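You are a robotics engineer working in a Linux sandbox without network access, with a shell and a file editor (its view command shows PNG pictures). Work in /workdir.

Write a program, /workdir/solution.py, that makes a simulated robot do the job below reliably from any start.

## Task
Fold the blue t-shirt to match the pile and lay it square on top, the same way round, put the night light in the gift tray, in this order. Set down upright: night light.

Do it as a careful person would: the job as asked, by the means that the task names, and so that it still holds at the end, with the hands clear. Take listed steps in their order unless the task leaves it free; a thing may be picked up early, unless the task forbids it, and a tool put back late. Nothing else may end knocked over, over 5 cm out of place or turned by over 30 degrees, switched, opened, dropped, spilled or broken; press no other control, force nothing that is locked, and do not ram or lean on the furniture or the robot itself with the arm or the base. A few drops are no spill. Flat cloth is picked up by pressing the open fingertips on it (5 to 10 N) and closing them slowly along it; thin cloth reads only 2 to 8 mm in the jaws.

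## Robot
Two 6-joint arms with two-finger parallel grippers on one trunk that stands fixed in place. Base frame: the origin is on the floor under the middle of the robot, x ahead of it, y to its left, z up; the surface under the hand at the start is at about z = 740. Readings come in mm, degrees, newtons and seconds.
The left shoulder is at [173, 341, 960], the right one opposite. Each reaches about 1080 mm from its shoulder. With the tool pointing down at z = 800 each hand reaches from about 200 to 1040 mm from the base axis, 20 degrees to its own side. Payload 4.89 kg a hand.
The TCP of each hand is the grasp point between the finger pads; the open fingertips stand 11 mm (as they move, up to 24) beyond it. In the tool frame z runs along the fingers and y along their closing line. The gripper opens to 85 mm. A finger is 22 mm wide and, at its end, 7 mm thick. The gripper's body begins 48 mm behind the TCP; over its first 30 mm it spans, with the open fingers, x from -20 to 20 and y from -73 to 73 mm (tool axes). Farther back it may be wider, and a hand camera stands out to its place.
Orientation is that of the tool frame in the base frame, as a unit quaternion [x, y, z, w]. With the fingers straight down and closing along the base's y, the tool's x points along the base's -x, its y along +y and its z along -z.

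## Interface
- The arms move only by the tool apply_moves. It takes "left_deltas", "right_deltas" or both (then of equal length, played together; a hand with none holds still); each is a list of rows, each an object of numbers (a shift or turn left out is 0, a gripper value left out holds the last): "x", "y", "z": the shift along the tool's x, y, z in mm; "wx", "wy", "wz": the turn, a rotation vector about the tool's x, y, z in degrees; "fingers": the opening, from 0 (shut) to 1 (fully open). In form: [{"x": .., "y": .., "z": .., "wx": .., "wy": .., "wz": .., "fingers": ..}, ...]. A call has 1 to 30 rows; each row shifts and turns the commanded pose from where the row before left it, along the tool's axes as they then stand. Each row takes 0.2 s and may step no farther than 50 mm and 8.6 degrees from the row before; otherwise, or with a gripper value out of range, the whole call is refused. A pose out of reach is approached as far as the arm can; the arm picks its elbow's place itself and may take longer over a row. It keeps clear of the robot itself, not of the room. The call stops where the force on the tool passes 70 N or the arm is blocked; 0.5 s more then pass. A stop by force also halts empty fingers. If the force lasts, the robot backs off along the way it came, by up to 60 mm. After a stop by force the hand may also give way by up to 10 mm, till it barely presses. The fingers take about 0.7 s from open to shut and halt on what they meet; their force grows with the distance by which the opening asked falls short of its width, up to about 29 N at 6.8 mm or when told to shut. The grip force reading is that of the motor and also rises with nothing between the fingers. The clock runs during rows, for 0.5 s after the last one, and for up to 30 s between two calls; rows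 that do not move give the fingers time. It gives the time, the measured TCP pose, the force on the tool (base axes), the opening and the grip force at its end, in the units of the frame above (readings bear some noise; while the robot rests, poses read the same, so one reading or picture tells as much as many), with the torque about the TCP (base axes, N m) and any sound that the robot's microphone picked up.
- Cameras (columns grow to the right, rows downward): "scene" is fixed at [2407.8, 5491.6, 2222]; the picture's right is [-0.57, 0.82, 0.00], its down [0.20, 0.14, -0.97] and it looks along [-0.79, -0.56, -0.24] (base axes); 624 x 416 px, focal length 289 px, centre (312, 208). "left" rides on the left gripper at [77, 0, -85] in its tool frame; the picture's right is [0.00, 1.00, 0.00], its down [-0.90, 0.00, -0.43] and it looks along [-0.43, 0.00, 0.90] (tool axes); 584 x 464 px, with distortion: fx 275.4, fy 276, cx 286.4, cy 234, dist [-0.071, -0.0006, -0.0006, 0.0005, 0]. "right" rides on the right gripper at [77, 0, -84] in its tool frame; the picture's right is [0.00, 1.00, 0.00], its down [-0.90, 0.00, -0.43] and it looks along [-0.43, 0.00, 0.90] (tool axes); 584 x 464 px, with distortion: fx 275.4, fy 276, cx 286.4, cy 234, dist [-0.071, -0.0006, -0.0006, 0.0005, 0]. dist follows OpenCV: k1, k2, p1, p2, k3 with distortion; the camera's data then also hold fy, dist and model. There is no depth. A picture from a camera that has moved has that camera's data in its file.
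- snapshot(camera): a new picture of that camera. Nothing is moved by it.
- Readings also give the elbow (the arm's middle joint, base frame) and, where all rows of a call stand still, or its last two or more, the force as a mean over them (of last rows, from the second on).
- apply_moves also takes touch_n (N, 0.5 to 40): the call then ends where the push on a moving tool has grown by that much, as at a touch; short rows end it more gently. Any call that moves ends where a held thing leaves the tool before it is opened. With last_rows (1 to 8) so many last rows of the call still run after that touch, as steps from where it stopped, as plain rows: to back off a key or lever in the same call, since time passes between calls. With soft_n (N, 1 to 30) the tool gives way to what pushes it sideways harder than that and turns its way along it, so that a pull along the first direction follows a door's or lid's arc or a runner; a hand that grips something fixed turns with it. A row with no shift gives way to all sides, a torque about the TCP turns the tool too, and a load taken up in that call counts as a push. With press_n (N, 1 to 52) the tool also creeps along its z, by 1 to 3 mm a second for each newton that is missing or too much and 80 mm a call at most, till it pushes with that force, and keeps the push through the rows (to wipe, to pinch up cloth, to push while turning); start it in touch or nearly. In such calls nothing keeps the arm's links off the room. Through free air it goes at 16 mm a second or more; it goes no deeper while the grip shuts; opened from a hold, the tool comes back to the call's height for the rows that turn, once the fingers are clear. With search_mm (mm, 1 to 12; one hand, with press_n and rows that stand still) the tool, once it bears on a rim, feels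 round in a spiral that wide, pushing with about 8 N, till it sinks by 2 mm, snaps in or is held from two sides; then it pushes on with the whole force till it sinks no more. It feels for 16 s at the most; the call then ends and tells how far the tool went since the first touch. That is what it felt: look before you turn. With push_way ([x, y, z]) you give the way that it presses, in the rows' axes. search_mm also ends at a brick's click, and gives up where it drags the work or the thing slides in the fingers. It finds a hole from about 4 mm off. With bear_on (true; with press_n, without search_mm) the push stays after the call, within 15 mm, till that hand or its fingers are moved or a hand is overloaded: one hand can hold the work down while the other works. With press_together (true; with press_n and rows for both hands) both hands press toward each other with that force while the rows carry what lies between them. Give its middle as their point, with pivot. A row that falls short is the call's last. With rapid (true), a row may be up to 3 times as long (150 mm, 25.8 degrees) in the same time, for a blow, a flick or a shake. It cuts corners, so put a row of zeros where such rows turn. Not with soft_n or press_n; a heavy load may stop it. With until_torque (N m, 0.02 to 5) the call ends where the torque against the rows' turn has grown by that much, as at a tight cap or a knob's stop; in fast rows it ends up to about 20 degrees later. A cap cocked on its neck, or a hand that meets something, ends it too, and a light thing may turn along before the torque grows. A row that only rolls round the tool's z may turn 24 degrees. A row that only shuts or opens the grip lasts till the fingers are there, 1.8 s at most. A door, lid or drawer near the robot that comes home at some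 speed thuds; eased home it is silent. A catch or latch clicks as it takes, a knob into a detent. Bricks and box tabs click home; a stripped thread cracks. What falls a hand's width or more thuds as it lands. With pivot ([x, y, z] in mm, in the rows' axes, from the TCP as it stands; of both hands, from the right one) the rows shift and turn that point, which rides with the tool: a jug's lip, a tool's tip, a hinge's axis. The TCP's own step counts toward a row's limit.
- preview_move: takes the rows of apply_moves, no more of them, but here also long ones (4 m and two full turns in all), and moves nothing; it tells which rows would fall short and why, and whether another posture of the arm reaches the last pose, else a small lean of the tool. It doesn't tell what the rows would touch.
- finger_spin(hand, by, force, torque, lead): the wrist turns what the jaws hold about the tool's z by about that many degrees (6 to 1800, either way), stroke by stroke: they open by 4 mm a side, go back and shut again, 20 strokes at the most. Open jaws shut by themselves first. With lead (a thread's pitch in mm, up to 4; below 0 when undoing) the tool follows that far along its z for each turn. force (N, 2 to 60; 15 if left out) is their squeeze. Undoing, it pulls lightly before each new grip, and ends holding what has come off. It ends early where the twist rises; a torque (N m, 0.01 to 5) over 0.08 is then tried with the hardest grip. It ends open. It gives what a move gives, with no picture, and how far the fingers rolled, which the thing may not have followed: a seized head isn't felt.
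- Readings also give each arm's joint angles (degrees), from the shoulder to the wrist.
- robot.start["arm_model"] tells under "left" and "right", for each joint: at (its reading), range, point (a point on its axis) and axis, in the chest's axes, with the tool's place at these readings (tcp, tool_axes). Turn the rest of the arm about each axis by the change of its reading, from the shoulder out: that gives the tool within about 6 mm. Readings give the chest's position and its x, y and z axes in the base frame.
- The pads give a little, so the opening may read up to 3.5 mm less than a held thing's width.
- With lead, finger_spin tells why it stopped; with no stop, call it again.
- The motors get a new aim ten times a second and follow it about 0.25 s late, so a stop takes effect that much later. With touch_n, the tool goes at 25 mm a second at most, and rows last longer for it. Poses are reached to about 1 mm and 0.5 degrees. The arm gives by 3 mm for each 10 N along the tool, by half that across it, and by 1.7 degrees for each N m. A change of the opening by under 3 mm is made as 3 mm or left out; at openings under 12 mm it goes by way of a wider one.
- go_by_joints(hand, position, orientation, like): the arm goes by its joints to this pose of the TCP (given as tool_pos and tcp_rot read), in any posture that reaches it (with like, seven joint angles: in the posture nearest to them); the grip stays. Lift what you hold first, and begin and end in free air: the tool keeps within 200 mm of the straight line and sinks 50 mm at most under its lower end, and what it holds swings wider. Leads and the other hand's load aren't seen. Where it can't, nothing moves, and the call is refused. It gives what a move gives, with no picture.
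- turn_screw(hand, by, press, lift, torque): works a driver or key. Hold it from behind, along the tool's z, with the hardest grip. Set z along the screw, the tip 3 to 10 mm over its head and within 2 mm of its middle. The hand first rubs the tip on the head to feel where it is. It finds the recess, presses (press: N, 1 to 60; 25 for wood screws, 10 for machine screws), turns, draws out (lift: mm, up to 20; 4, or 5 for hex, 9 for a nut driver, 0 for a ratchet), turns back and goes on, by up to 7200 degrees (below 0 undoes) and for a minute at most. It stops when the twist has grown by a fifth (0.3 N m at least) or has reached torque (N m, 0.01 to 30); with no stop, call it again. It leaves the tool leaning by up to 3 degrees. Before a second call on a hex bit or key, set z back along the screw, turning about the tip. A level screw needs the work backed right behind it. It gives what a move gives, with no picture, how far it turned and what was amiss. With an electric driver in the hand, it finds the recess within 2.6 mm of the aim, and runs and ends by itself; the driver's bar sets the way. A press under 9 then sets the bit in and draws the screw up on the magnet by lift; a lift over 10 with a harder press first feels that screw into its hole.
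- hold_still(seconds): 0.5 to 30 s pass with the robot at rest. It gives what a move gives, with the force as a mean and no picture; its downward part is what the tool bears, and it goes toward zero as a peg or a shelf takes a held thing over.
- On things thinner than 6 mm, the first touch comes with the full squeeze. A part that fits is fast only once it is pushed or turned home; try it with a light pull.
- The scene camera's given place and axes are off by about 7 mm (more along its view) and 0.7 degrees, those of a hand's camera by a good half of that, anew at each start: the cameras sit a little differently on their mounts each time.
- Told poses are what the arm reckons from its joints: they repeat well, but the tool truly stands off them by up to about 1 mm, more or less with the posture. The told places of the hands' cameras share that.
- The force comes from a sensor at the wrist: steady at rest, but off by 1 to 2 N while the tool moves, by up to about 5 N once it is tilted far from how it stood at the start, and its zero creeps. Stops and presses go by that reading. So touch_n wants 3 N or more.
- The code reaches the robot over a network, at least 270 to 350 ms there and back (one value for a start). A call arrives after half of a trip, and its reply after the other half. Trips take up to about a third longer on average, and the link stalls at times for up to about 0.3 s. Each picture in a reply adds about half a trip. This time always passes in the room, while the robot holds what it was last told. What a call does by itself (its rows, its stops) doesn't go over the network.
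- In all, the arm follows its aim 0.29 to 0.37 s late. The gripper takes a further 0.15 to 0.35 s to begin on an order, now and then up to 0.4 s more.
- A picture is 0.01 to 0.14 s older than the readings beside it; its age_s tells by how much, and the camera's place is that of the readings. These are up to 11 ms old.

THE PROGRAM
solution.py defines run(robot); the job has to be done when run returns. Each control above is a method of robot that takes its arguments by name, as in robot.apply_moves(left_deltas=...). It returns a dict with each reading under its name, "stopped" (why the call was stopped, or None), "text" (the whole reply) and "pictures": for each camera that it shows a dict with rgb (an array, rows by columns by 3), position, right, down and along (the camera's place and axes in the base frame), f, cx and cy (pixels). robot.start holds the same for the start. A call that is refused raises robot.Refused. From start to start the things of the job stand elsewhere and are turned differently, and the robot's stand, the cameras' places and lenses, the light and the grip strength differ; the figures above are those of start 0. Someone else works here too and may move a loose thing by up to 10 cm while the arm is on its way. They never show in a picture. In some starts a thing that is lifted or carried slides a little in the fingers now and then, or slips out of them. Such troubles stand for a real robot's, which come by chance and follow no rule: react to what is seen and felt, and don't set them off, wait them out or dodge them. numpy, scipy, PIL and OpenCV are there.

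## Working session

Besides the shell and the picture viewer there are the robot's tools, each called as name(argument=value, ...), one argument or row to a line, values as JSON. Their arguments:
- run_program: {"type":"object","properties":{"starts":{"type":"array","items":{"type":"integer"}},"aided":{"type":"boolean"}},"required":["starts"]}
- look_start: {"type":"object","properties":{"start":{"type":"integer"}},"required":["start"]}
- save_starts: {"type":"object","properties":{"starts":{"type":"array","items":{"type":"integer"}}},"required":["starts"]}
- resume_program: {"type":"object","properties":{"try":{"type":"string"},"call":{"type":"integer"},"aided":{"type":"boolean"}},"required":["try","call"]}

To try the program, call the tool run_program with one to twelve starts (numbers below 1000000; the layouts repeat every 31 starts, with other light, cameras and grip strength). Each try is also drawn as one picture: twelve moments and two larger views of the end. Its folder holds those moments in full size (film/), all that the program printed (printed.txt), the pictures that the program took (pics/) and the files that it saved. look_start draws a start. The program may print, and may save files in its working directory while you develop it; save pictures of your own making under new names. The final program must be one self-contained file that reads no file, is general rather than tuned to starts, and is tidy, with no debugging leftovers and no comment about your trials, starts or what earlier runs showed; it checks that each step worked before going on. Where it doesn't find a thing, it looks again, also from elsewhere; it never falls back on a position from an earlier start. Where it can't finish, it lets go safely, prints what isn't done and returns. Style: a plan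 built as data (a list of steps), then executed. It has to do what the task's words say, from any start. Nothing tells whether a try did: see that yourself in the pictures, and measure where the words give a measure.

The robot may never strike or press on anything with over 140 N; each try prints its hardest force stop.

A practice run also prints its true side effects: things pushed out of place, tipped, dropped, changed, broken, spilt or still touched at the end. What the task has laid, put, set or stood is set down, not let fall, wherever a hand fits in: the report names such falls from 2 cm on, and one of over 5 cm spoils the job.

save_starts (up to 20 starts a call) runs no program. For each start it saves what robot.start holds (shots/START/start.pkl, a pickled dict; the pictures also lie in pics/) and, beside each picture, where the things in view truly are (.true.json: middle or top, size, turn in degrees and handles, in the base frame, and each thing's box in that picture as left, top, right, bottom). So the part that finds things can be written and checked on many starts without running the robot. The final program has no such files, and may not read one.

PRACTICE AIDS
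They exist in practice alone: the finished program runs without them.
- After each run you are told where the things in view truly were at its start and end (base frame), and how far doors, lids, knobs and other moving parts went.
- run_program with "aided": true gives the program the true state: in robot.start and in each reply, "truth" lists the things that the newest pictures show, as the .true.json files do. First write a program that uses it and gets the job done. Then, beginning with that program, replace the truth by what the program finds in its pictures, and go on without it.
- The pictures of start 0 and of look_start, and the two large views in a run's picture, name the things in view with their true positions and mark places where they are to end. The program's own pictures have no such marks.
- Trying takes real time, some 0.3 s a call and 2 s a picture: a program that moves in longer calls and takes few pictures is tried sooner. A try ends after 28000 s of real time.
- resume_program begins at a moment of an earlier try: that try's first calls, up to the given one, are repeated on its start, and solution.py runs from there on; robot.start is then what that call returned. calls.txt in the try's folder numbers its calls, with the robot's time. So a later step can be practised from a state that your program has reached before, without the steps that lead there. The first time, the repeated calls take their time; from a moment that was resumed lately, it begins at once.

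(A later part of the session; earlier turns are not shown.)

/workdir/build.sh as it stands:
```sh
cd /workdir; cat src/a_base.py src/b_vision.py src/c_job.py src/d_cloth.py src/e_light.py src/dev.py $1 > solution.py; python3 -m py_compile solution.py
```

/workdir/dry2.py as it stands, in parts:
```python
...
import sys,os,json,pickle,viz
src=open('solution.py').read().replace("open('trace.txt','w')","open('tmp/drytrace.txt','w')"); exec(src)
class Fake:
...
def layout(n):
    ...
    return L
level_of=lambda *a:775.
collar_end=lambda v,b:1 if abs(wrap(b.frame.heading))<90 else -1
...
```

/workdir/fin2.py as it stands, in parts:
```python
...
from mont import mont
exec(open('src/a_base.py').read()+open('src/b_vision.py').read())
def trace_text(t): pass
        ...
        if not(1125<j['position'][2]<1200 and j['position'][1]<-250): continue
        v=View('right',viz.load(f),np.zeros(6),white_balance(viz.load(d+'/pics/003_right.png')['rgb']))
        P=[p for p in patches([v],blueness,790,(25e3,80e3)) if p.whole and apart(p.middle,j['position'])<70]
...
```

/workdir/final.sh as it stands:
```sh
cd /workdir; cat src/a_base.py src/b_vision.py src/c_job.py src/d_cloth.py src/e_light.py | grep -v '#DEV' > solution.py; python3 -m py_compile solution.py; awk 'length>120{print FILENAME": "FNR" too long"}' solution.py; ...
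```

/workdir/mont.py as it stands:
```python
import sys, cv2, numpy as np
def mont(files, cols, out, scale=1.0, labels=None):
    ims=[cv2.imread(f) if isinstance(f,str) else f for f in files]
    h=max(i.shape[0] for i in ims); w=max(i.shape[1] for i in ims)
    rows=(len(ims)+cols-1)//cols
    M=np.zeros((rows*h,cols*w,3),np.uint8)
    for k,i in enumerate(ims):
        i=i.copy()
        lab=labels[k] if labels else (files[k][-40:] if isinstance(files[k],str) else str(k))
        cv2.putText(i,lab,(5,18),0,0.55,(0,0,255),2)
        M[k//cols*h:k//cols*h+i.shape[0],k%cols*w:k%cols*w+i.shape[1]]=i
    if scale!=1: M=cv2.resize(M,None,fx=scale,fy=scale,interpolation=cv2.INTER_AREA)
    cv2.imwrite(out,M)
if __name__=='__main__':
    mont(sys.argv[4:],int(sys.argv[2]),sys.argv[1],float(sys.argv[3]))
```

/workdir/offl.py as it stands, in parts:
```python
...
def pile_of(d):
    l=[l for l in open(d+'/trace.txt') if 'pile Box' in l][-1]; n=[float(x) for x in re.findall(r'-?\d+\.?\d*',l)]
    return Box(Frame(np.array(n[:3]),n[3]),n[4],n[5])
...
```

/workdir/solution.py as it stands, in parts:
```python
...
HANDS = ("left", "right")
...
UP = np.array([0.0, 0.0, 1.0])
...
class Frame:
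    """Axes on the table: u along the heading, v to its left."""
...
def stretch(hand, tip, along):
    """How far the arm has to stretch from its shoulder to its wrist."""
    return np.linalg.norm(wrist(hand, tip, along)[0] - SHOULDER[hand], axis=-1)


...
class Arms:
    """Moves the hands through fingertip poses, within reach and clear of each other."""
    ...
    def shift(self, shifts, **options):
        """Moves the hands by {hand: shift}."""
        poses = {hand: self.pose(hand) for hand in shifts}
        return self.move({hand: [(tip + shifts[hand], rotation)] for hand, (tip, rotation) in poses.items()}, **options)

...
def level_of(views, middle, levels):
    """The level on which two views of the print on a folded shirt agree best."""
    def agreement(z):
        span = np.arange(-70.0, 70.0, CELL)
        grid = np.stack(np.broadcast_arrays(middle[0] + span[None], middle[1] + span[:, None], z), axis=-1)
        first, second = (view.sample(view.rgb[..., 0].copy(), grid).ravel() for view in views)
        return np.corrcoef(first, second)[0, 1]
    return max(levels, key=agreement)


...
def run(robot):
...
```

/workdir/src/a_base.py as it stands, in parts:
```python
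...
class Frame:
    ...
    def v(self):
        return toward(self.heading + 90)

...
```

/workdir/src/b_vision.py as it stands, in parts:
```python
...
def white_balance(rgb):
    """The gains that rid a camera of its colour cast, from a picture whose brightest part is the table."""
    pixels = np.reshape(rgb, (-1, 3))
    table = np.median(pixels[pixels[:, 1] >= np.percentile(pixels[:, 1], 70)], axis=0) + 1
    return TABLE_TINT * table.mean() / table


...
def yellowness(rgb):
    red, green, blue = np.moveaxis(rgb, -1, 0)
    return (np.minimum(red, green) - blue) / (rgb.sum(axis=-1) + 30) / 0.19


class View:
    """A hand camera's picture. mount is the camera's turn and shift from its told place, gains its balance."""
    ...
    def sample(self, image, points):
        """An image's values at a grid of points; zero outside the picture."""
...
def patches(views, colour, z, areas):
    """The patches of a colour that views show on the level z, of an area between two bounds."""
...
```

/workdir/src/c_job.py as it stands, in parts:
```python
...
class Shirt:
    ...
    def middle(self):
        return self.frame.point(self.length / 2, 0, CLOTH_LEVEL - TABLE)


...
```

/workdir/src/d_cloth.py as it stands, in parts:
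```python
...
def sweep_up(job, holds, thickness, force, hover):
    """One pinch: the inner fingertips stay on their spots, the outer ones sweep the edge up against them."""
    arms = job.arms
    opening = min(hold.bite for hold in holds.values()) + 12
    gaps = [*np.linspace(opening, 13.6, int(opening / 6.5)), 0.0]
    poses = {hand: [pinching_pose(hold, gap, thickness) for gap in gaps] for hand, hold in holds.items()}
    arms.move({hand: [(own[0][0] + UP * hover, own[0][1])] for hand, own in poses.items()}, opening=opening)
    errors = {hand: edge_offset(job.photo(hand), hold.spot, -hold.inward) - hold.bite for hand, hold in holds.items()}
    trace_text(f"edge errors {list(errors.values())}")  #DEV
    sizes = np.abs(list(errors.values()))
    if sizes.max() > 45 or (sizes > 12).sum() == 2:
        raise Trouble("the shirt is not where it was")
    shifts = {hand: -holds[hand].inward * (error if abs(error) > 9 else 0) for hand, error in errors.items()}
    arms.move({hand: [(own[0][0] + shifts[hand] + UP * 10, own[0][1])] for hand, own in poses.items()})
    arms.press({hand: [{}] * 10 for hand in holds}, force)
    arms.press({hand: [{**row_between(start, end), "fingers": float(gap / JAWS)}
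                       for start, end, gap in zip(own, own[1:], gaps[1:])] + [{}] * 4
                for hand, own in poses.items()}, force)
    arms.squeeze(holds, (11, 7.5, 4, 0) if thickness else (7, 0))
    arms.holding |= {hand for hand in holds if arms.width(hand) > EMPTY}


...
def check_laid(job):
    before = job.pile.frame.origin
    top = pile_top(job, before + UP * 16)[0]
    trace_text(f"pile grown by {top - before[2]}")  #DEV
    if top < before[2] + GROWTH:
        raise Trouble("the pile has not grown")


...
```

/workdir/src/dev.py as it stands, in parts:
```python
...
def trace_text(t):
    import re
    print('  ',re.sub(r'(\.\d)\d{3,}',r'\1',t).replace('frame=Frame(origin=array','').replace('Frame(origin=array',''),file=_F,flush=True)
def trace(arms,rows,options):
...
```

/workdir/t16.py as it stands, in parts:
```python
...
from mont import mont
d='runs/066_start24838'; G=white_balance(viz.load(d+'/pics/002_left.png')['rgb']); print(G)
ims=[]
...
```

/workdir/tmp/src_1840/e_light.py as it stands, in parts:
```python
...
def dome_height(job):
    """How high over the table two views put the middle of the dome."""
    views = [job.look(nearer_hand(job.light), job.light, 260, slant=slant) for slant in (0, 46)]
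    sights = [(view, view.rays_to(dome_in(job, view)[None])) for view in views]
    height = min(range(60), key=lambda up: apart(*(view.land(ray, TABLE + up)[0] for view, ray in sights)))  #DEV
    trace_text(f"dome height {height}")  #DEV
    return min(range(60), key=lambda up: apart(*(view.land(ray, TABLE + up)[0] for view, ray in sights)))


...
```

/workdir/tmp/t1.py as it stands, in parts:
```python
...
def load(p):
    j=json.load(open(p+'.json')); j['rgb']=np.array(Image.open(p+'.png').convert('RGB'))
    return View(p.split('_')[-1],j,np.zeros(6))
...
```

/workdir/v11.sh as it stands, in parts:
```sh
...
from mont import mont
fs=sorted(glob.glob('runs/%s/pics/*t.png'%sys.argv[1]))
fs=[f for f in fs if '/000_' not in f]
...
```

```bash
cd /workdir; cat > t17.py <<'EOF'
import glob,cv2,numpy as np
from mont import mont
np.set_printoptions(precision=2,suppress=True,linewidth=200)
def table(rgb):
    px=rgb.reshape(-1,3).astype(float); return np.median(px[px[:,1]>=np.percentile(px[:,1],70)],axis=0)
rows=[]
for d in sorted(glob.glob('shots/*')):
    n=int(d.split('/')[-1])
    if n<5000: continue
    for h in('left','right'):
        im=cv2.imread(f'{d}/pics/000_{h}.png')
        g=im[...,1].astype('f4'); hp=g-cv2.GaussianBlur(g,(0,0),2); t=table(im[...,::-1])
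        gm=np.hypot(cv2.Sobel(g,cv2.CV_32F,1,0),cv2.Sobel(g,cv2.CV_32F,0,1)); g2=cv2.GaussianBlur(g,(0,0),2); gm2=np.hypot(cv2.Sobel(g2,cv2.CV_32F,1,0),cv2.Sobel(g2,cv2.CV_32F,0,1))
        rows.append((n,h,t.mean(),t[2]/t[0],t[1]*2/(t[0]+t[2]),1.48*np.median(abs(hp)),np.percentile(gm,99.7)/np.percentile(gm2,99.7)))
R=rows;A=np.array([r[2:] for r in R]); print(np.percentile(A,[0,5,50,95,100],axis=0)); pick=[]
for k in range(5):
    o=np.argsort(A[:,k]); print(k,[(R[i][0],R[i][1][0],float(round(A[i,k],2))) for i in list(o[:3])+list(o[-3:])]); pick+=[o[0],o[-1]]
mont([cv2.imread(f'shots/{R[i][0]}/pics/000_{R[i][1]}.png') for i in pick],4,'tmp/m2.png',0.7,labels=[str(R[i][:2]) for i in pick])
EOF
python3 t17.py; bash build.sh; python3 dry2.py 7 27; bash final.sh
```

```text
[[138.     0.81   1.     1.     1.7 ]
 [160.5    0.84   1.01   1.16   1.82]
 [188.     0.89   1.02   1.84   2.09]
 [215.88   0.96   1.03   3.05   2.46]
 [231.33   1.05   1.04   3.18   2.64]]
0 [(5910, 'l', 138.0), (5203, 'l', 155.33), (71819, 'r', 156.33), (71314, 'l', 228.67), (5304, 'l', 230.33), (71112, 'r', 231.33)]
1 [(70203, 'l', 0.81), (5001, 'l', 0.81), (5809, 'l', 0.81), (71718, 'l', 0.96), (70506, 'l', 0.97), (6213, 'l', 1.05)]
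2 [(71516, 'l', 1.0), (70506, 'l', 1.0), (71415, 'l', 1.0), (5304, 'r', 1.04), (6415, 'l', 1.04), (6213, 'r', 1.04)]
3 [(5910, 'l', 1.0), (5607, 'l', 1.11), (70304, 'l', 1.12), (71011, 'l', 3.12), (5203, 'r', 3.16), (70102, 'r', 3.18)]
4 [(6314, 'l', 1.7), (5910, 'r', 1.76), (6819, 'r', 1.77), (70910, 'l', 2.5), (5102, 'l', 2.51), (70506, 'l', 2.64)]
7 Done.
     gap 64 t 372 calls 164 cpu 13 ['sweep_up', 'pinch'] {'left': array([-157.,  107.]), 'right': array([-116.,  132.])}
27 Done.
     gap 62 t 357 calls 153 cpu 15 ['sweep_up', 'pinch'] {'left': array([-145.,   86.]), 'right': array([-129.,  118.])}
1370 solution.py
```

View /workdir/tmp/m2.png

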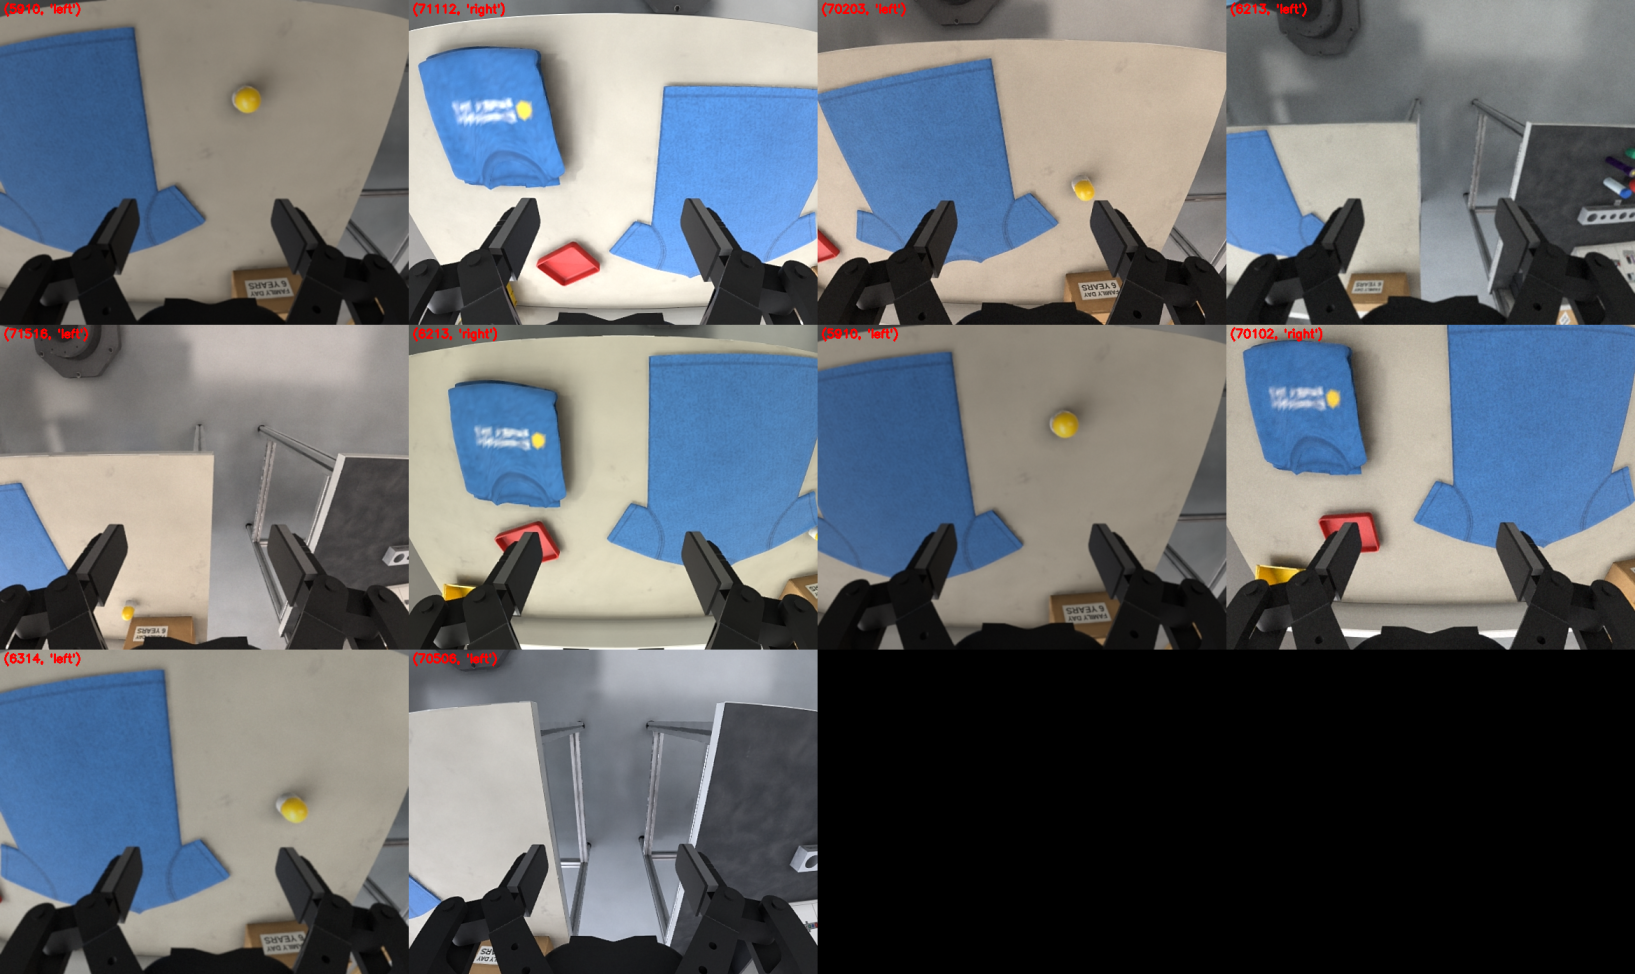

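```bash
cd /workdir; cp solution.py tmp/final_2050.py; bash build.sh; cp solution.py tmp/devsol.py; cp tmp/final_2050.py solution.py; cat > replay.py <<'EOF'
"""python3 replay.py RUNDIR kind...: the program on the recorded pictures, degraded"""
import sys,glob,re
d,kinds=sys.argv[1],sys.argv[2:]; sys.argv=sys.argv[:1]
t=open('dry2.py').read(); t=t[:t.index('level_of=lambda')].replace("open('solution.py')","open('tmp/devsol.py')"); exec(t)
Arms.bear_down=lambda s,f:s.shift(dict.fromkeys(HANDS,-UP*10))
ATTEMPTS=1
rng=np.random.default_rng(0)
def spoil(im,k):
    f=im.astype('f4')
    if k=='dark': f=f*.42+rng.normal(0,3,f.shape)
    if k=='bright': f=f*1.35
    if k=='blue': f=f*[.72,.97,1.33]
    if k=='orange': f=f*[1.3,.92,.72]
    if k=='green': f=f*[.85,1.2,.85]
    if k=='blur': f=cv2.GaussianBlur(f,(0,0),2)
    if k=='grain': f=f+rng.normal(0,10,f.shape)
    if k=='pale': f=f.mean(2,keepdims=True)*.3+f*.7
    return f.clip(0,255).astype('u1')
_tl=take_light
def take_light(job,*a,**k):
    job.robot.L['light']=job.light; _tl(job,*a,**k)
class Rep(Fake):
    def snapshot(s,camera):
        f=s.fs.pop(0); assert camera in f,(camera,f)
        p=viz.load(f); p['rgb']=spoil(p['rgb'],s.kind); return dict(pictures={camera:p})
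for k in kinds:
    R=Rep(layout(int(d.split('start')[-1])%31)); R.kind=k
    R.fs=[f for f in sorted(glob.glob(d+'/pics/*t.png')) if '/000_' not in f]
    out=[]; trace_text=lambda t:out.append(re.sub(r'(\.\d)\d{3,}',r'\1',t).replace('Frame(origin=array','').replace('frame=',''))
    print('=====',k,end=' ')
    try: run(R)
    except Exception as e: print('EXC',repr(e))
    open(f'tmp/rep_{k}.txt','w').write('\n'.join(out))
    g=lambda key:[o for o in out if o.startswith(key)]
    print(' ',g('mounts')[0][-14:],'|',*[o[9:] for o in g('pile Box')[:1]],'|',*g('ring'),'|',*g('pile grown'),'|',*g('foot'),'|',*g('under'),*g('dome height'))
    print(' ',*[o[12:] for o in g('edge err')],*g('shoulder'),g('folded shirt')[-1:] ,g('light')[-1:])
EOF
(python3 replay.py runs/066_start4668 none dark bright blue orange > tmp/r1.txt 2>&1 &  python3 replay.py runs/066_start4668 green blur grain pale > tmp/r2.txt 2>&1; wait); cat tmp/r1.txt tmp/r2.txt | cut -c1-420
```

```text
===== none EXC AssertionError(('left', 'runs/066_start4668/pics/215_right.png'))
   agreeing 1.00 | ([ 593.5, -436.2,  775. ]), heading=-3.3), length=240.0, width=216.8, outline=None) | ring 0.1 0.0 ring 0.1 0.0 ring 0.0 0.0 | pile grown by 35.0 | foot 154 table 175 foot 169 table 191 foot 169 table 192 |
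  [6.0, 0.0] [5.0, -1.0] [-2.0, -2.0] [-2.0, 2.0] shoulder edges [9.0, 8.0] ['folded shirt ([746.7,  16. , 754. ]), heading=176.1) 246 x 206 fill 0.93'] ['light [724.1 394.5 776. ] 736 fallen None']
===== dark EXC AssertionError(('left', 'runs/066_start4668/pics/215_right.png'))
   agreeing 1.00 | ([ 593.5, -436.1,  775. ]), heading=-3.3), length=239.8, width=216.1, outline=None) | ring 0.1 0.0 ring 0.1 0.0 ring 0.0 0.0 | pile grown by 35.0 | foot 64 table 73 foot 69 table 80 foot 70 table 80 |
  [4.0, 0.0] [3.0, 0.0] [-2.0, -2.0] [-2.0, 2.0] shoulder edges [9.0, 7.0] ['folded shirt ([746.5,  16.2, 754. ]), heading=176.2) 245 x 206 fill 0.93'] ['light [724.1 394.6 776. ] 713 fallen None']
===== bright Done.
   agreeing 1.00 | ([ 593.3, -436.2,  774. ]), heading=-3.3), length=240.1, width=216.5, outline=None) | ring 0.1 0.0 ring 0.1 0.0 ring 0.0 0.0 | pile grown by 35.0 | foot 193 table 219 foot 209 table 240 foot 210 table 240 foot 208 table 243 foot 88 table 240 | under 45 1.00 dome height 37
  [8.0, 1.0] [9.0, 0.0] [-1.0, -1.0] [-3.0, 3.0] shoulder edges [8.0, 8.0] ['folded shirt ([746.2,  16. , 754. ]), heading=176.0) 244 x 206 fill 0.92'] ['light [ 907.1 -409.   776. ] 863 fallen None']
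===== blue EXC AssertionError(('left', 'runs/066_start4668/pics/215_right.png'))
   agreeing 1.00 | ([ 593.5, -436.3,  775. ]), heading=-3.3), length=240.0, width=216.8, outline=None) | ring 0.1 0.0 ring 0.1 0.0 ring 0.0 0.0 | pile grown by 35.0 | foot 151 table 171 foot 166 table 187 foot 165 table 188 |
  [6.0, 0.0] [5.0, -1.0] [-2.0, -2.0] [-2.0, 2.0] shoulder edges [9.0, 7.0] ['folded shirt ([746.7,  16. , 754. ]), heading=176.1) 246 x 206 fill 0.93'] ['light [724.1 394.3 776. ] 731 fallen None']
===== orange EXC AssertionError(('left', 'runs/066_start4668/pics/215_right.png'))
   agreeing 1.00 | ([ 593.3, -436.2,  775. ]), heading=-3.1), length=239.9, width=216.3, outline=None) | ring 0.1 0.0 ring 0.1 0.0 ring 0.0 0.0 | pile grown by 35.0 | foot 145 table 164 foot 156 table 180 foot 157 table 180 |
  [8.0, 0.0] [7.0, 0.0] [-2.0, -2.0] [-3.0, 3.0] shoulder edges [8.0, 8.0] ['folded shirt ([746.5,  15.9, 754. ]), heading=176.0) 245 x 206 fill 0.93'] ['light [723.5 396.3 776. ] 656 fallen None']
===== green EXC AssertionError(('left', 'runs/066_start4668/pics/215_right.png'))
   agreeing 1.00 | ([ 593.5, -436.2,  775. ]), heading=-3.3), length=240.0, width=216.9, outline=None) | ring 0.1 0.0 ring 0.1 0.0 ring 0.0 0.0 | pile grown by 35.0 | foot 147 table 168 foot 161 table 184 foot 161 table 184 |
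  [6.0, 0.0] [5.0, -1.0] [-2.0, -2.0] [-2.0, 2.0] shoulder edges [9.0, 7.0] ['folded shirt ([746.7,  16.1, 754. ]), heading=176.1) 246 x 206 fill 0.93'] ['light [723.7 395.4 776. ] 687 fallen None']
===== blur EXC AssertionError(('left', 'runs/066_start4668/pics/215_right.png'))
   agreeing 1.00 | ([ 593.4, -436.2,  775. ]), heading=-3.1), length=240.3, width=217.9, outline=None) | ring 0.0 0.0 ring 0.0 0.0 ring 0.0 0.0 | pile grown by 34.0 | foot 152 table 174 foot 166 table 190 foot 166 table 191 |
  [5.0, 0.0] [5.0, -1.0] [-2.0, -2.0] [-2.0, 2.0] shoulder edges [9.0, 8.0] ['folded shirt ([746.9,  15.8, 754. ]), heading=176.0) 246 x 208 fill 0.93'] ['light [724.1 394.7 776. ] 726 fallen None']
===== grain EXC AssertionError(('left', 'runs/066_start4668/pics/215_right.png'))
   agreeing 1.00 | ([ 593.5, -436.6,  775. ]), heading=-3.1), length=240.1, width=216.8, outline=None) | ring 0.1 0.0 ring 0.1 0.0 ring 0.0 0.0 | pile grown by 35.0 | foot 153 table 175 foot 168 table 191 foot 167 table 192 |
  [2.0, 0.0] [3.0, 0.0] [-1.0, -2.0] [-2.0, 2.0] shoulder edges [9.0, 7.0] ['folded shirt ([746.8,  16. , 754. ]), heading=176.1) 246 x 206 fill 0.93'] ['light [724.1 394.3 776. ] 732 fallen None']
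===== pale EXC AssertionError(('left', 'runs/066_start4668/pics/196_right.png'))
   agreeing 1.00 | ([ 593.3, -436.3,  775. ]), heading=-3.3), length=237.4, width=215.3, outline=None) | ring 0.1 0.0 ring 0.1 0.0 ring 0.0 0.0 | pile grown by 34.0 | foot 152 table 173 foot 167 table 190 |
  [6.0, 0.0] [6.0, 0.0] [-1.0, -2.0] [-3.0, 3.0] shoulder edges [8.0, 7.0] ['folded shirt ([746. ,  16.1, 754. ]), heading=176.1) 244 x 205 fill 0.92'] ['light [723.2 396.3 776. ] 494 fallen None']
```

```bash
cd /workdir; for k in none bright pale; do echo $k; grep "dome\|^light" tmp/rep_$k.txt; done; ls runs/066_start4668/pics/*t.png | tail -22 | xargs -n1 basename | tr '\n' ' '; cat > t18.py <<'EOF'
import glob,cv2,viz,json,sys
exec(open('src/a_base.py').read()+open('src/b_vision.py').read())
from mont import mont
d=sys.argv[1]; G={'left':white_balance(viz.load(d+'/pics/002_left.png')['rgb']),'right':white_balance(viz.load(d+'/pics/003_right.png')['rgb'])}
ims=[];lab=[]
for f in sorted(glob.glob(d+'/pics/*t.png'))[-18:]:
    h='left' if 'left' in f else 'right'; v=View(h,viz.load(f),np.zeros(6),G[h])
    P=[p for p in patches([v],yellowness,776,(300,3200)) if p.middle[0]<1000]
    if not P: continue
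    p=max(P,key=lambda p:p.area); s=np.arange(-35,35,.35); g=p.middle+np.stack(np.broadcast_arrays(-s[:,None],-s[None],0),-1)
    c=v.sample(v.rgb,g); y=yellowness(c)
    ims+=[c[...,::-1].clip(0,255).astype('u1').copy(),cv2.cvtColor((y.clip(0,2)*70+(y>1)*100).astype('u1'),cv2.COLOR_GRAY2BGR)]; lab+=[f[-13:-4],'%.0f %.0f %.0f'%(*p.middle[:2],p.area)]
mont(ims,8,'tmp/m2.png',1,labels=lab)
EOF
python3 t18.py runs/066_start4668
```

```text
none
light [725.2 392.6 776. ] 886 fallen None
light [725.1 392.8 776. ] 876 fallen None
light [724.1 394.5 776. ] 736 fallen None
dome [723.6 394.5 776. ] 839
dome [724.1 394.2 776. ] 997
bright
light [723.8 395.  776. ] 734 fallen None
light [723.6 396.2 776. ] 673 fallen None
light [723.4 396.5 776. ] 664 fallen None
dome [723.4 395.5 776. ] 828
dome [724.3 395.  776. ] 983
light [815.2  -0.3 776. ] 711 fallen None
dome [815.3  -0.6 776. ] 747
dome [816.2  -1.7 776. ] 955
light [ 907.1 -409.   776. ] 863 fallen None
dome [ 907.2 -409.2  776. ] 836
dome [ 908.3 -409.8  776. ] 1464
dome height 37
pale
light [723.3 396.5 776. ] 497 fallen None
light [723.2 396.3 776. ] 494 fallen None
127_left.png 131_left.png 132_right.png 146_right.png 156_right.png 158_right.png 189_right.png 191_left.png 193_right.png 196_right.png 199_left.png 201_left.png 204_left.png 215_right.png 217_right.png 219_right.png 221_right.png 226_right.png 233_right.png 235_right.png 237_right.png 239_right.png 
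```

View /workdir/tmp/m2.png

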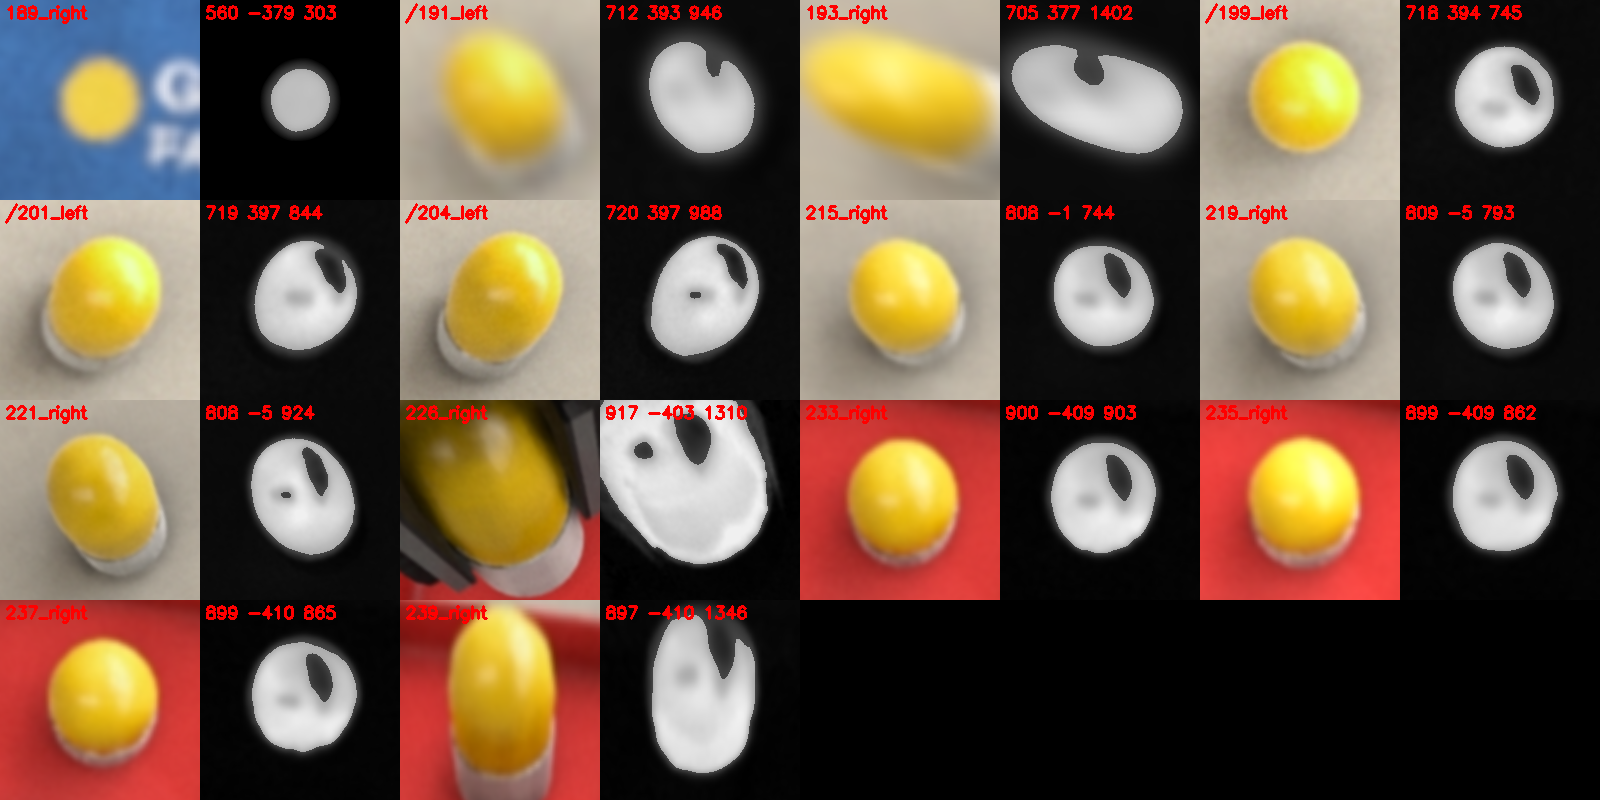

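```bash
cd /workdir; bash final.sh; cmp solution.py tmp/final_2050.py; grep -c trace solution.py
```

```text
1370 solution.py
0
```

run_program(
  starts=[24838,5910,71112,6213,70102,6314,70203,5304,71314,70506,5203,71819],
)

```text
start 24838: the program ran to its end; ended at 447 s after 215 calls; force stops 0; side effects: none; picture: runs/069_start24838/film.png
truly, at the start (base frame, mm): blue t-shirt middle [679.0, 41.0, 742.0], its own corners (two of the hem, then the upper outer ends) [[430.0, -156.0, 742.0], [409.0, 208.0, 742.0], [790.0, 323.0, 743.0], [821.0, -225.0, 743.0]], the middle of its top edge [903.0, 54.0, 742.0], 100% lying open; night light middle [782.0, 382.0, 768.0], turned -63.0 degrees; works tray top [892.0, -349.0, 744.0], turned -95.0 degrees; folded blue t-shirt middle [600.0, -375.0, 771.0], turned -88.0 degrees; folded blue t-shirt middle [598.0, -383.0, 750.0], turned -91.0 degrees; gift tray middle [892.0, -349.0, 751.0], turned -95.0 degrees
truly, at the end (base frame, mm): blue t-shirt middle [589.0, -374.0, 793.0], its own corners (two of the hem, then the upper outer ends) [[714.0, -325.0, 795.0], [715.0, -412.0, 792.0], [556.0, -350.0, 786.0], [588.0, -413.0, 790.0]], the middle of its top edge [695.0, -372.0, 787.0], 29% lying open; night light middle [894.0, -347.0, 772.0], turned -63.0 degrees; works tray top [892.0, -349.0, 744.0], turned -95.0 degrees; folded blue t-shirt middle [600.0, -375.0, 771.0], turned -88.0 degrees; folded blue t-shirt middle [598.0, -383.0, 750.0], turned -91.0 degrees
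Done.

start 5910: the program ran to its end; ended at 416 s after 200 calls; force stops 0; side effects: none; picture: runs/069_start5910/film.png
truly, at the start (base frame, mm): blue t-shirt middle [757.0, 14.0, 742.0], its own corners (two of the hem, then the upper outer ends) [[505.0, -178.0, 742.0], [490.0, 186.0, 742.0], [873.0, 293.0, 743.0], [895.0, -255.0, 743.0]], the middle of its top edge [981.0, 23.0, 742.0], 100% lying open; night light middle [595.0, 361.0, 768.0], turned 47.0 degrees; works tray top [930.0, -404.0, 744.0], turned -71.0 degrees; folded blue t-shirt middle [619.0, -425.0, 771.0], turned -91.0 degrees; folded blue t-shirt middle [617.0, -434.0, 750.0], turned -94.0 degrees
truly, at the end (base frame, mm): blue t-shirt middle [606.0, -424.0, 792.0], its own corners (two of the hem, then the upper outer ends) [[729.0, -399.0, 794.0], [725.0, -474.0, 795.0], [585.0, -411.0, 786.0], [583.0, -449.0, 791.0]], the middle of its top edge [718.0, -430.0, 787.0], 28% lying open; night light middle [933.0, -403.0, 772.0], turned 45.0 degrees; works tray top [930.0, -404.0, 744.0], turned -71.0 degrees; folded blue t-shirt middle [619.0, -425.0, 771.0], turned -91.0 degrees; folded blue t-shirt middle [617.0, -434.0, 750.0], turned -94.0 degrees
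Done.

start 71112: the program ran to its end; ended at 438 s after 205 calls; force stops 0; side effects: none; picture: runs/069_start71112/film.png
truly, at the start (base frame, mm): blue t-shirt middle [755.0, -25.0, 742.0], its own corners (two of the hem, then the upper outer ends) [[501.0, -215.0, 742.0], [490.0, 150.0, 742.0], [874.0, 253.0, 743.0], [890.0, -295.0, 743.0]], the middle of its top edge [979.0, -18.0, 742.0], 100% lying open; night light middle [678.0, 345.0, 768.0], turned 129.0 degrees; works tray top [925.0, -407.0, 744.0], turned -54.0 degrees; folded blue t-shirt middle [562.0, -490.0, 771.0], turned -87.0 degrees; folded blue t-shirt middle [561.0, -496.0, 750.0], turned -90.0 degrees
truly, at the end (base frame, mm): blue t-shirt middle [549.0, -493.0, 792.0], its own corners (two of the hem, then the upper outer ends) [[669.0, -451.0, 791.0], [667.0, -540.0, 791.0], [532.0, -473.0, 786.0], [545.0, -529.0, 791.0]], the middle of its top edge [663.0, -494.0, 787.0], 28% lying open; night light middle [925.0, -406.0, 772.0], turned 130.0 degrees; works tray top [925.0, -407.0, 744.0], turned -54.0 degrees; folded blue t-shirt middle [562.0, -490.0, 771.0], turned -87.0 degrees; folded blue t-shirt middle [561.0, -496.0, 750.0], turned -90.0 degrees
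Done.

start 6213: the program ran to its end; ended at 433 s after 215 calls; force stops 0; side effects: none; picture: runs/069_start6213/film.png
truly, at the start (base frame, mm): blue t-shirt middle [730.0, -19.0, 742.0], its own corners (two of the hem, then the upper outer ends) [[482.0, -217.0, 742.0], [460.0, 148.0, 743.0], [836.0, 260.0, 746.0], [873.0, -285.0, 743.0]], the middle of its top edge [953.0, -5.0, 742.0], 100% lying open; night light middle [854.0, 271.0, 768.0], turned 152.0 degrees; works tray top [880.0, -491.0, 744.0], turned -70.0 degrees; folded blue t-shirt middle [639.0, -472.0, 771.0], turned -94.0 degrees; folded blue t-shirt middle [636.0, -484.0, 750.0], turned -97.0 degrees; gift tray middle [880.0, -491.0, 751.0], turned -70.0 degrees
truly, at the end (base frame, mm): blue t-shirt middle [631.0, -469.0, 793.0], its own corners (two of the hem, then the upper outer ends) [[767.0, -425.0, 791.0], [748.0, -514.0, 792.0], [620.0, -446.0, 786.0], [608.0, -495.0, 791.0]], the middle of its top edge [740.0, -471.0, 792.0], 28% lying open; night light middle [882.0, -491.0, 772.0], turned 153.0 degrees; works tray top [880.0, -491.0, 744.0], turned -70.0 degrees; folded blue t-shirt middle [639.0, -472.0, 771.0], turned -94.0 degrees; folded blue t-shirt middle [636.0, -484.0, 750.0], turned -97.0 degrees
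Done.

start 70102: the program ran to its end; ended at 405 s after 199 calls; force stops 0; side effects: none; picture: runs/069_start70102/film.png
truly, at the start (base frame, mm): blue t-shirt middle [688.0, -4.0, 742.0], its own corners (two of the hem, then the upper outer ends) [[445.0, -208.0, 742.0], [414.0, 155.0, 742.0], [791.0, 280.0, 742.0], [838.0, -267.0, 742.0]], the middle of its top edge [911.0, 15.0, 742.0], 100% lying open; night light middle [731.0, 354.0, 768.0], turned 180.0 degrees; folded blue t-shirt middle [584.0, -461.0, 771.0], turned -92.0 degrees; folded blue t-shirt middle [581.0, -471.0, 750.0], turned -94.0 degrees; gift tray middle [865.0, -432.0, 751.0], turned -85.0 degrees
truly, at the end (base frame, mm): blue t-shirt middle [571.0, -462.0, 793.0], its own corners (two of the hem, then the upper outer ends) [[693.0, -424.0, 792.0], [683.0, -508.0, 791.0], [555.0, -427.0, 786.0], [548.0, -489.0, 790.0]], the middle of its top edge [682.0, -469.0, 788.0], 27% lying open; night light middle [866.0, -431.0, 772.0], turned -180.0 degrees; works tray top [865.0, -432.0, 744.0], turned -85.0 degrees; folded blue t-shirt middle [584.0, -461.0, 771.0], turned -92.0 degrees; folded blue t-shirt middle [581.0, -471.0, 750.0], turned -94.0 degrees
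Done.

start 6314: the program ran to its end; ended at 414 s after 202 calls; force stops 0; side effects: none; picture: runs/069_start6314/film.png
truly, at the start (base frame, mm): blue t-shirt middle [719.0, -17.0, 742.0], its own corners (two of the hem, then the upper outer ends) [[468.0, -212.0, 742.0], [451.0, 153.0, 742.0], [832.0, 264.0, 743.0], [859.0, -285.0, 743.0]], the middle of its top edge [943.0, -6.0, 742.0], 100% lying open; night light middle [651.0, 361.0, 768.0], turned -162.0 degrees; works tray top [888.0, -401.0, 744.0], turned -96.0 degrees; folded blue t-shirt middle [582.0, -400.0, 771.0], turned -100.0 degrees; gift tray middle [888.0, -401.0, 751.0], turned -96.0 degrees
truly, at the end (base frame, mm): blue t-shirt middle [571.0, -404.0, 792.0], its own corners (two of the hem, then the upper outer ends) [[718.0, -367.0, 791.0], [680.0, -469.0, 793.0], [543.0, -392.0, 786.0], [561.0, -451.0, 796.0]], the middle of its top edge [682.0, -424.0, 787.0], 29% lying open; night light middle [891.0, -399.0, 772.0], turned -162.0 degrees; works tray top [888.0, -401.0, 744.0], turned -96.0 degrees; folded blue t-shirt middle [583.0, -400.0, 771.0], turned -100.0 degrees; folded blue t-shirt middle [579.0, -414.0, 750.0], turned -102.0 degrees
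Done.

start 70203: the program ran to its end; ended at 433 s after 209 calls; force stops 0; side effects: none; picture: runs/069_start70203/film.png
truly, at the start (base frame, mm): blue t-shirt middle [711.0, 90.0, 742.0], its own corners (two of the hem, then the upper outer ends) [[477.0, -124.0, 742.0], [430.0, 238.0, 742.0], [802.0, 378.0, 743.0], [872.0, -166.0, 743.0]], the middle of its top edge [933.0, 118.0, 742.0], 100% lying open; night light middle [678.0, 423.0, 768.0], turned 15.0 degrees; works tray top [902.0, -339.0, 744.0], turned -67.0 degrees; folded blue t-shirt middle [592.0, -393.0, 771.0], turned -81.0 degrees; folded blue t-shirt middle [595.0, -395.0, 750.0], turned -84.0 degrees; gift tray middle [902.0, -339.0, 751.0], turned -67.0 degrees
truly, at the end (base frame, mm): blue t-shirt middle [579.0, -390.0, 793.0], its own corners (two of the hem, then the upper outer ends) [[692.0, -319.0, 794.0], [707.0, -427.0, 792.0], [552.0, -380.0, 786.0], [561.0, -408.0, 791.0]], the middle of its top edge [675.0, -377.0, 787.0], 29% lying open; night light middle [904.0, -337.0, 772.0], turned 15.0 degrees; works tray top [902.0, -339.0, 744.0], turned -67.0 degrees; folded blue t-shirt middle [592.0, -393.0, 771.0], turned -81.0 degrees; folded blue t-shirt middle [595.0, -395.0, 750.0], turned -84.0 degrees
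Done.

start 5304: the program ran to its end; ended at 432 s after 211 calls; force stops 0; side effects: none; picture: runs/069_start5304/film.png
truly, at the start (base frame, mm): blue t-shirt middle [750.0, 48.0, 742.0], its own corners (two of the hem, then the upper outer ends) [[482.0, -121.0, 742.0], [500.0, 243.0, 742.0], [890.0, 316.0, 743.0], [863.0, -232.0, 743.0]], the middle of its top edge [974.0, 37.0, 742.0], 100% lying open; night light middle [707.0, 368.0, 768.0], turned 87.0 degrees; works tray top [910.0, -342.0, 744.0], turned -80.0 degrees; folded blue t-shirt middle [637.0, -393.0, 771.0], turned -101.0 degrees; folded blue t-shirt middle [633.0, -406.0, 750.0], turned -104.0 degrees
truly, at the end (base frame, mm): blue t-shirt middle [627.0, -394.0, 793.0], its own corners (two of the hem, then the upper outer ends) [[760.0, -366.0, 792.0], [740.0, -447.0, 792.0], [605.0, -362.0, 786.0], [613.0, -426.0, 790.0]], the middle of its top edge [735.0, -418.0, 787.0], 28% lying open; night light middle [913.0, -340.0, 772.0], turned 85.0 degrees; works tray top [910.0, -342.0, 744.0], turned -80.0 degrees; folded blue t-shirt middle [637.0, -393.0, 771.0], turned -101.0 degrees; folded blue t-shirt middle [633.0, -406.0, 750.0], turned -104.0 degrees
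Done.

start 71314: the program ran to its end; ended at 397 s after 197 calls; force stops 0; side effects: none; picture: runs/069_start71314/film.png
truly, at the start (base frame, mm): blue t-shirt middle [745.0, 7.0, 742.0], its own corners (two of the hem, then the upper outer ends) [[503.0, -199.0, 742.0], [470.0, 164.0, 742.0], [846.0, 292.0, 743.0], [897.0, -255.0, 743.0]], the middle of its top edge [968.0, 27.0, 742.0], 100% lying open; night light middle [725.0, 463.0, 768.0], turned 36.0 degrees; works tray top [877.0, -459.0, 744.0], turned -110.0 degrees; folded blue t-shirt middle [639.0, -487.0, 771.0], turned -87.0 degrees; folded blue t-shirt middle [638.0, -494.0, 750.0], turned -90.0 degrees
truly, at the end (base frame, mm): blue t-shirt middle [626.0, -490.0, 793.0], its own corners (two of the hem, then the upper outer ends) [[750.0, -437.0, 791.0], [749.0, -531.0, 796.0], [606.0, -469.0, 787.0], [599.0, -514.0, 791.0]], the middle of its top edge [738.0, -491.0, 788.0], 28% lying open; night light middle [878.0, -456.0, 772.0], turned 36.0 degrees; works tray top [877.0, -459.0, 744.0], turned -110.0 degrees; folded blue t-shirt middle [639.0, -487.0, 771.0], turned -87.0 degrees; folded blue t-shirt middle [638.0, -494.0, 750.0], turned -90.0 degrees
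Done.

start 70506: the program ran to its end; ended at 460 s after 219 calls; force stops 0; side effects: none; picture: runs/069_start70506/film.png
truly, at the start (base frame, mm): blue t-shirt middle [790.0, -120.0, 742.0], its own corners (two of the hem, then the upper outer ends) [[538.0, -312.0, 742.0], [523.0, 52.0, 742.0], [906.0, 160.0, 743.0], [928.0, -389.0, 743.0]], the middle of its top edge [1014.0, -111.0, 742.0], 100% lying open; night light middle [924.0, 173.0, 768.0], turned -78.0 degrees; works tray top [881.0, -533.0, 744.0], turned -71.0 degrees; folded blue t-shirt middle [615.0, -566.0, 771.0], turned -90.0 degrees; folded blue t-shirt middle [613.0, -575.0, 750.0], turned -92.0 degrees; gift tray middle [881.0, -533.0, 751.0], turned -71.0 degrees
truly, at the end (base frame, mm): blue t-shirt middle [608.0, -571.0, 793.0], its own corners (two of the hem, then the upper outer ends) [[740.0, -513.0, 783.0], [725.0, -613.0, 796.0], [590.0, -531.0, 786.0], [604.0, -612.0, 791.0]], the middle of its top edge [720.0, -576.0, 793.0], 27% lying open; night light middle [882.0, -531.0, 772.0], turned -76.0 degrees; works tray top [881.0, -533.0, 744.0], turned -71.0 degrees; folded blue t-shirt middle [615.0, -566.0, 771.0], turned -90.0 degrees; folded blue t-shirt middle [613.0, -575.0, 750.0], turned -92.0 degrees
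Done.

start 5203: the program ran to its end; ended at 428 s after 212 calls; force stops 0; side effects: none; picture: runs/069_start5203/film.png
truly, at the start (base frame, mm): blue t-shirt middle [703.0, -55.0, 742.0], its own corners (two of the hem, then the upper outer ends) [[448.0, -244.0, 742.0], [439.0, 121.0, 743.0], [823.0, 223.0, 743.0], [837.0, -326.0, 743.0]], the middle of its top edge [927.0, -49.0, 742.0], 100% lying open; night light middle [742.0, 240.0, 768.0], turned -129.0 degrees; works tray top [898.0, -517.0, 744.0], turned -84.0 degrees; folded blue t-shirt middle [581.0, -475.0, 771.0], turned -89.0 degrees; folded blue t-shirt middle [578.0, -483.0, 750.0], turned -92.0 degrees
truly, at the end (base frame, mm): blue t-shirt middle [568.0, -480.0, 793.0], its own corners (two of the hem, then the upper outer ends) [[694.0, -432.0, 798.0], [685.0, -512.0, 792.0], [548.0, -455.0, 786.0], [555.0, -515.0, 790.0]], the middle of its top edge [675.0, -488.0, 788.0], 27% lying open; night light middle [899.0, -516.0, 772.0], turned -130.0 degrees; works tray top [898.0, -517.0, 744.0], turned -84.0 degrees; folded blue t-shirt middle [581.0, -475.0, 771.0], turned -89.0 degrees; folded blue t-shirt middle [578.0, -483.0, 750.0], turned -92.0 degrees
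Done.

start 71819: the program ran to its end; ended at 404 s after 200 calls; force stops 0; side effects: none; picture: runs/069_start71819/film.png
truly, at the start (base frame, mm): blue t-shirt middle [727.0, -50.0, 742.0], its own corners (two of the hem, then the upper outer ends) [[474.0, -242.0, 742.0], [461.0, 122.0, 742.0], [843.0, 229.0, 743.0], [864.0, -319.0, 743.0]], the middle of its top edge [951.0, -41.0, 742.0], 100% lying open; night light middle [770.0, 308.0, 768.0], turned 178.0 degrees; works tray top [947.0, -510.0, 744.0], turned -73.0 degrees; folded blue t-shirt middle [649.0, -440.0, 771.0], turned -88.0 degrees; folded blue t-shirt middle [647.0, -447.0, 750.0], turned -91.0 degrees; gift tray middle [947.0, -510.0, 751.0], turned -73.0 degrees
truly, at the end (base frame, mm): blue t-shirt middle [639.0, -443.0, 793.0], its own corners (two of the hem, then the upper outer ends) [[767.0, -382.0, 792.0], [762.0, -486.0, 797.0], [622.0, -420.0, 786.0], [627.0, -477.0, 790.0]], the middle of its top edge [744.0, -432.0, 788.0], 29% lying open; night light middle [949.0, -510.0, 772.0], turned 178.0 degrees; works tray top [947.0, -510.0, 744.0], turned -73.0 degrees; folded blue t-shirt middle [649.0, -440.0, 771.0], turned -88.0 degrees; folded blue t-shirt middle [647.0, -447.0, 750.0], turned -91.0 degrees
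Done.
```

```bash
cd /workdir; python3 fin2.py 069; cmp solution.py runs/069_start5203/solution.py && echo same
```

```text
same
```

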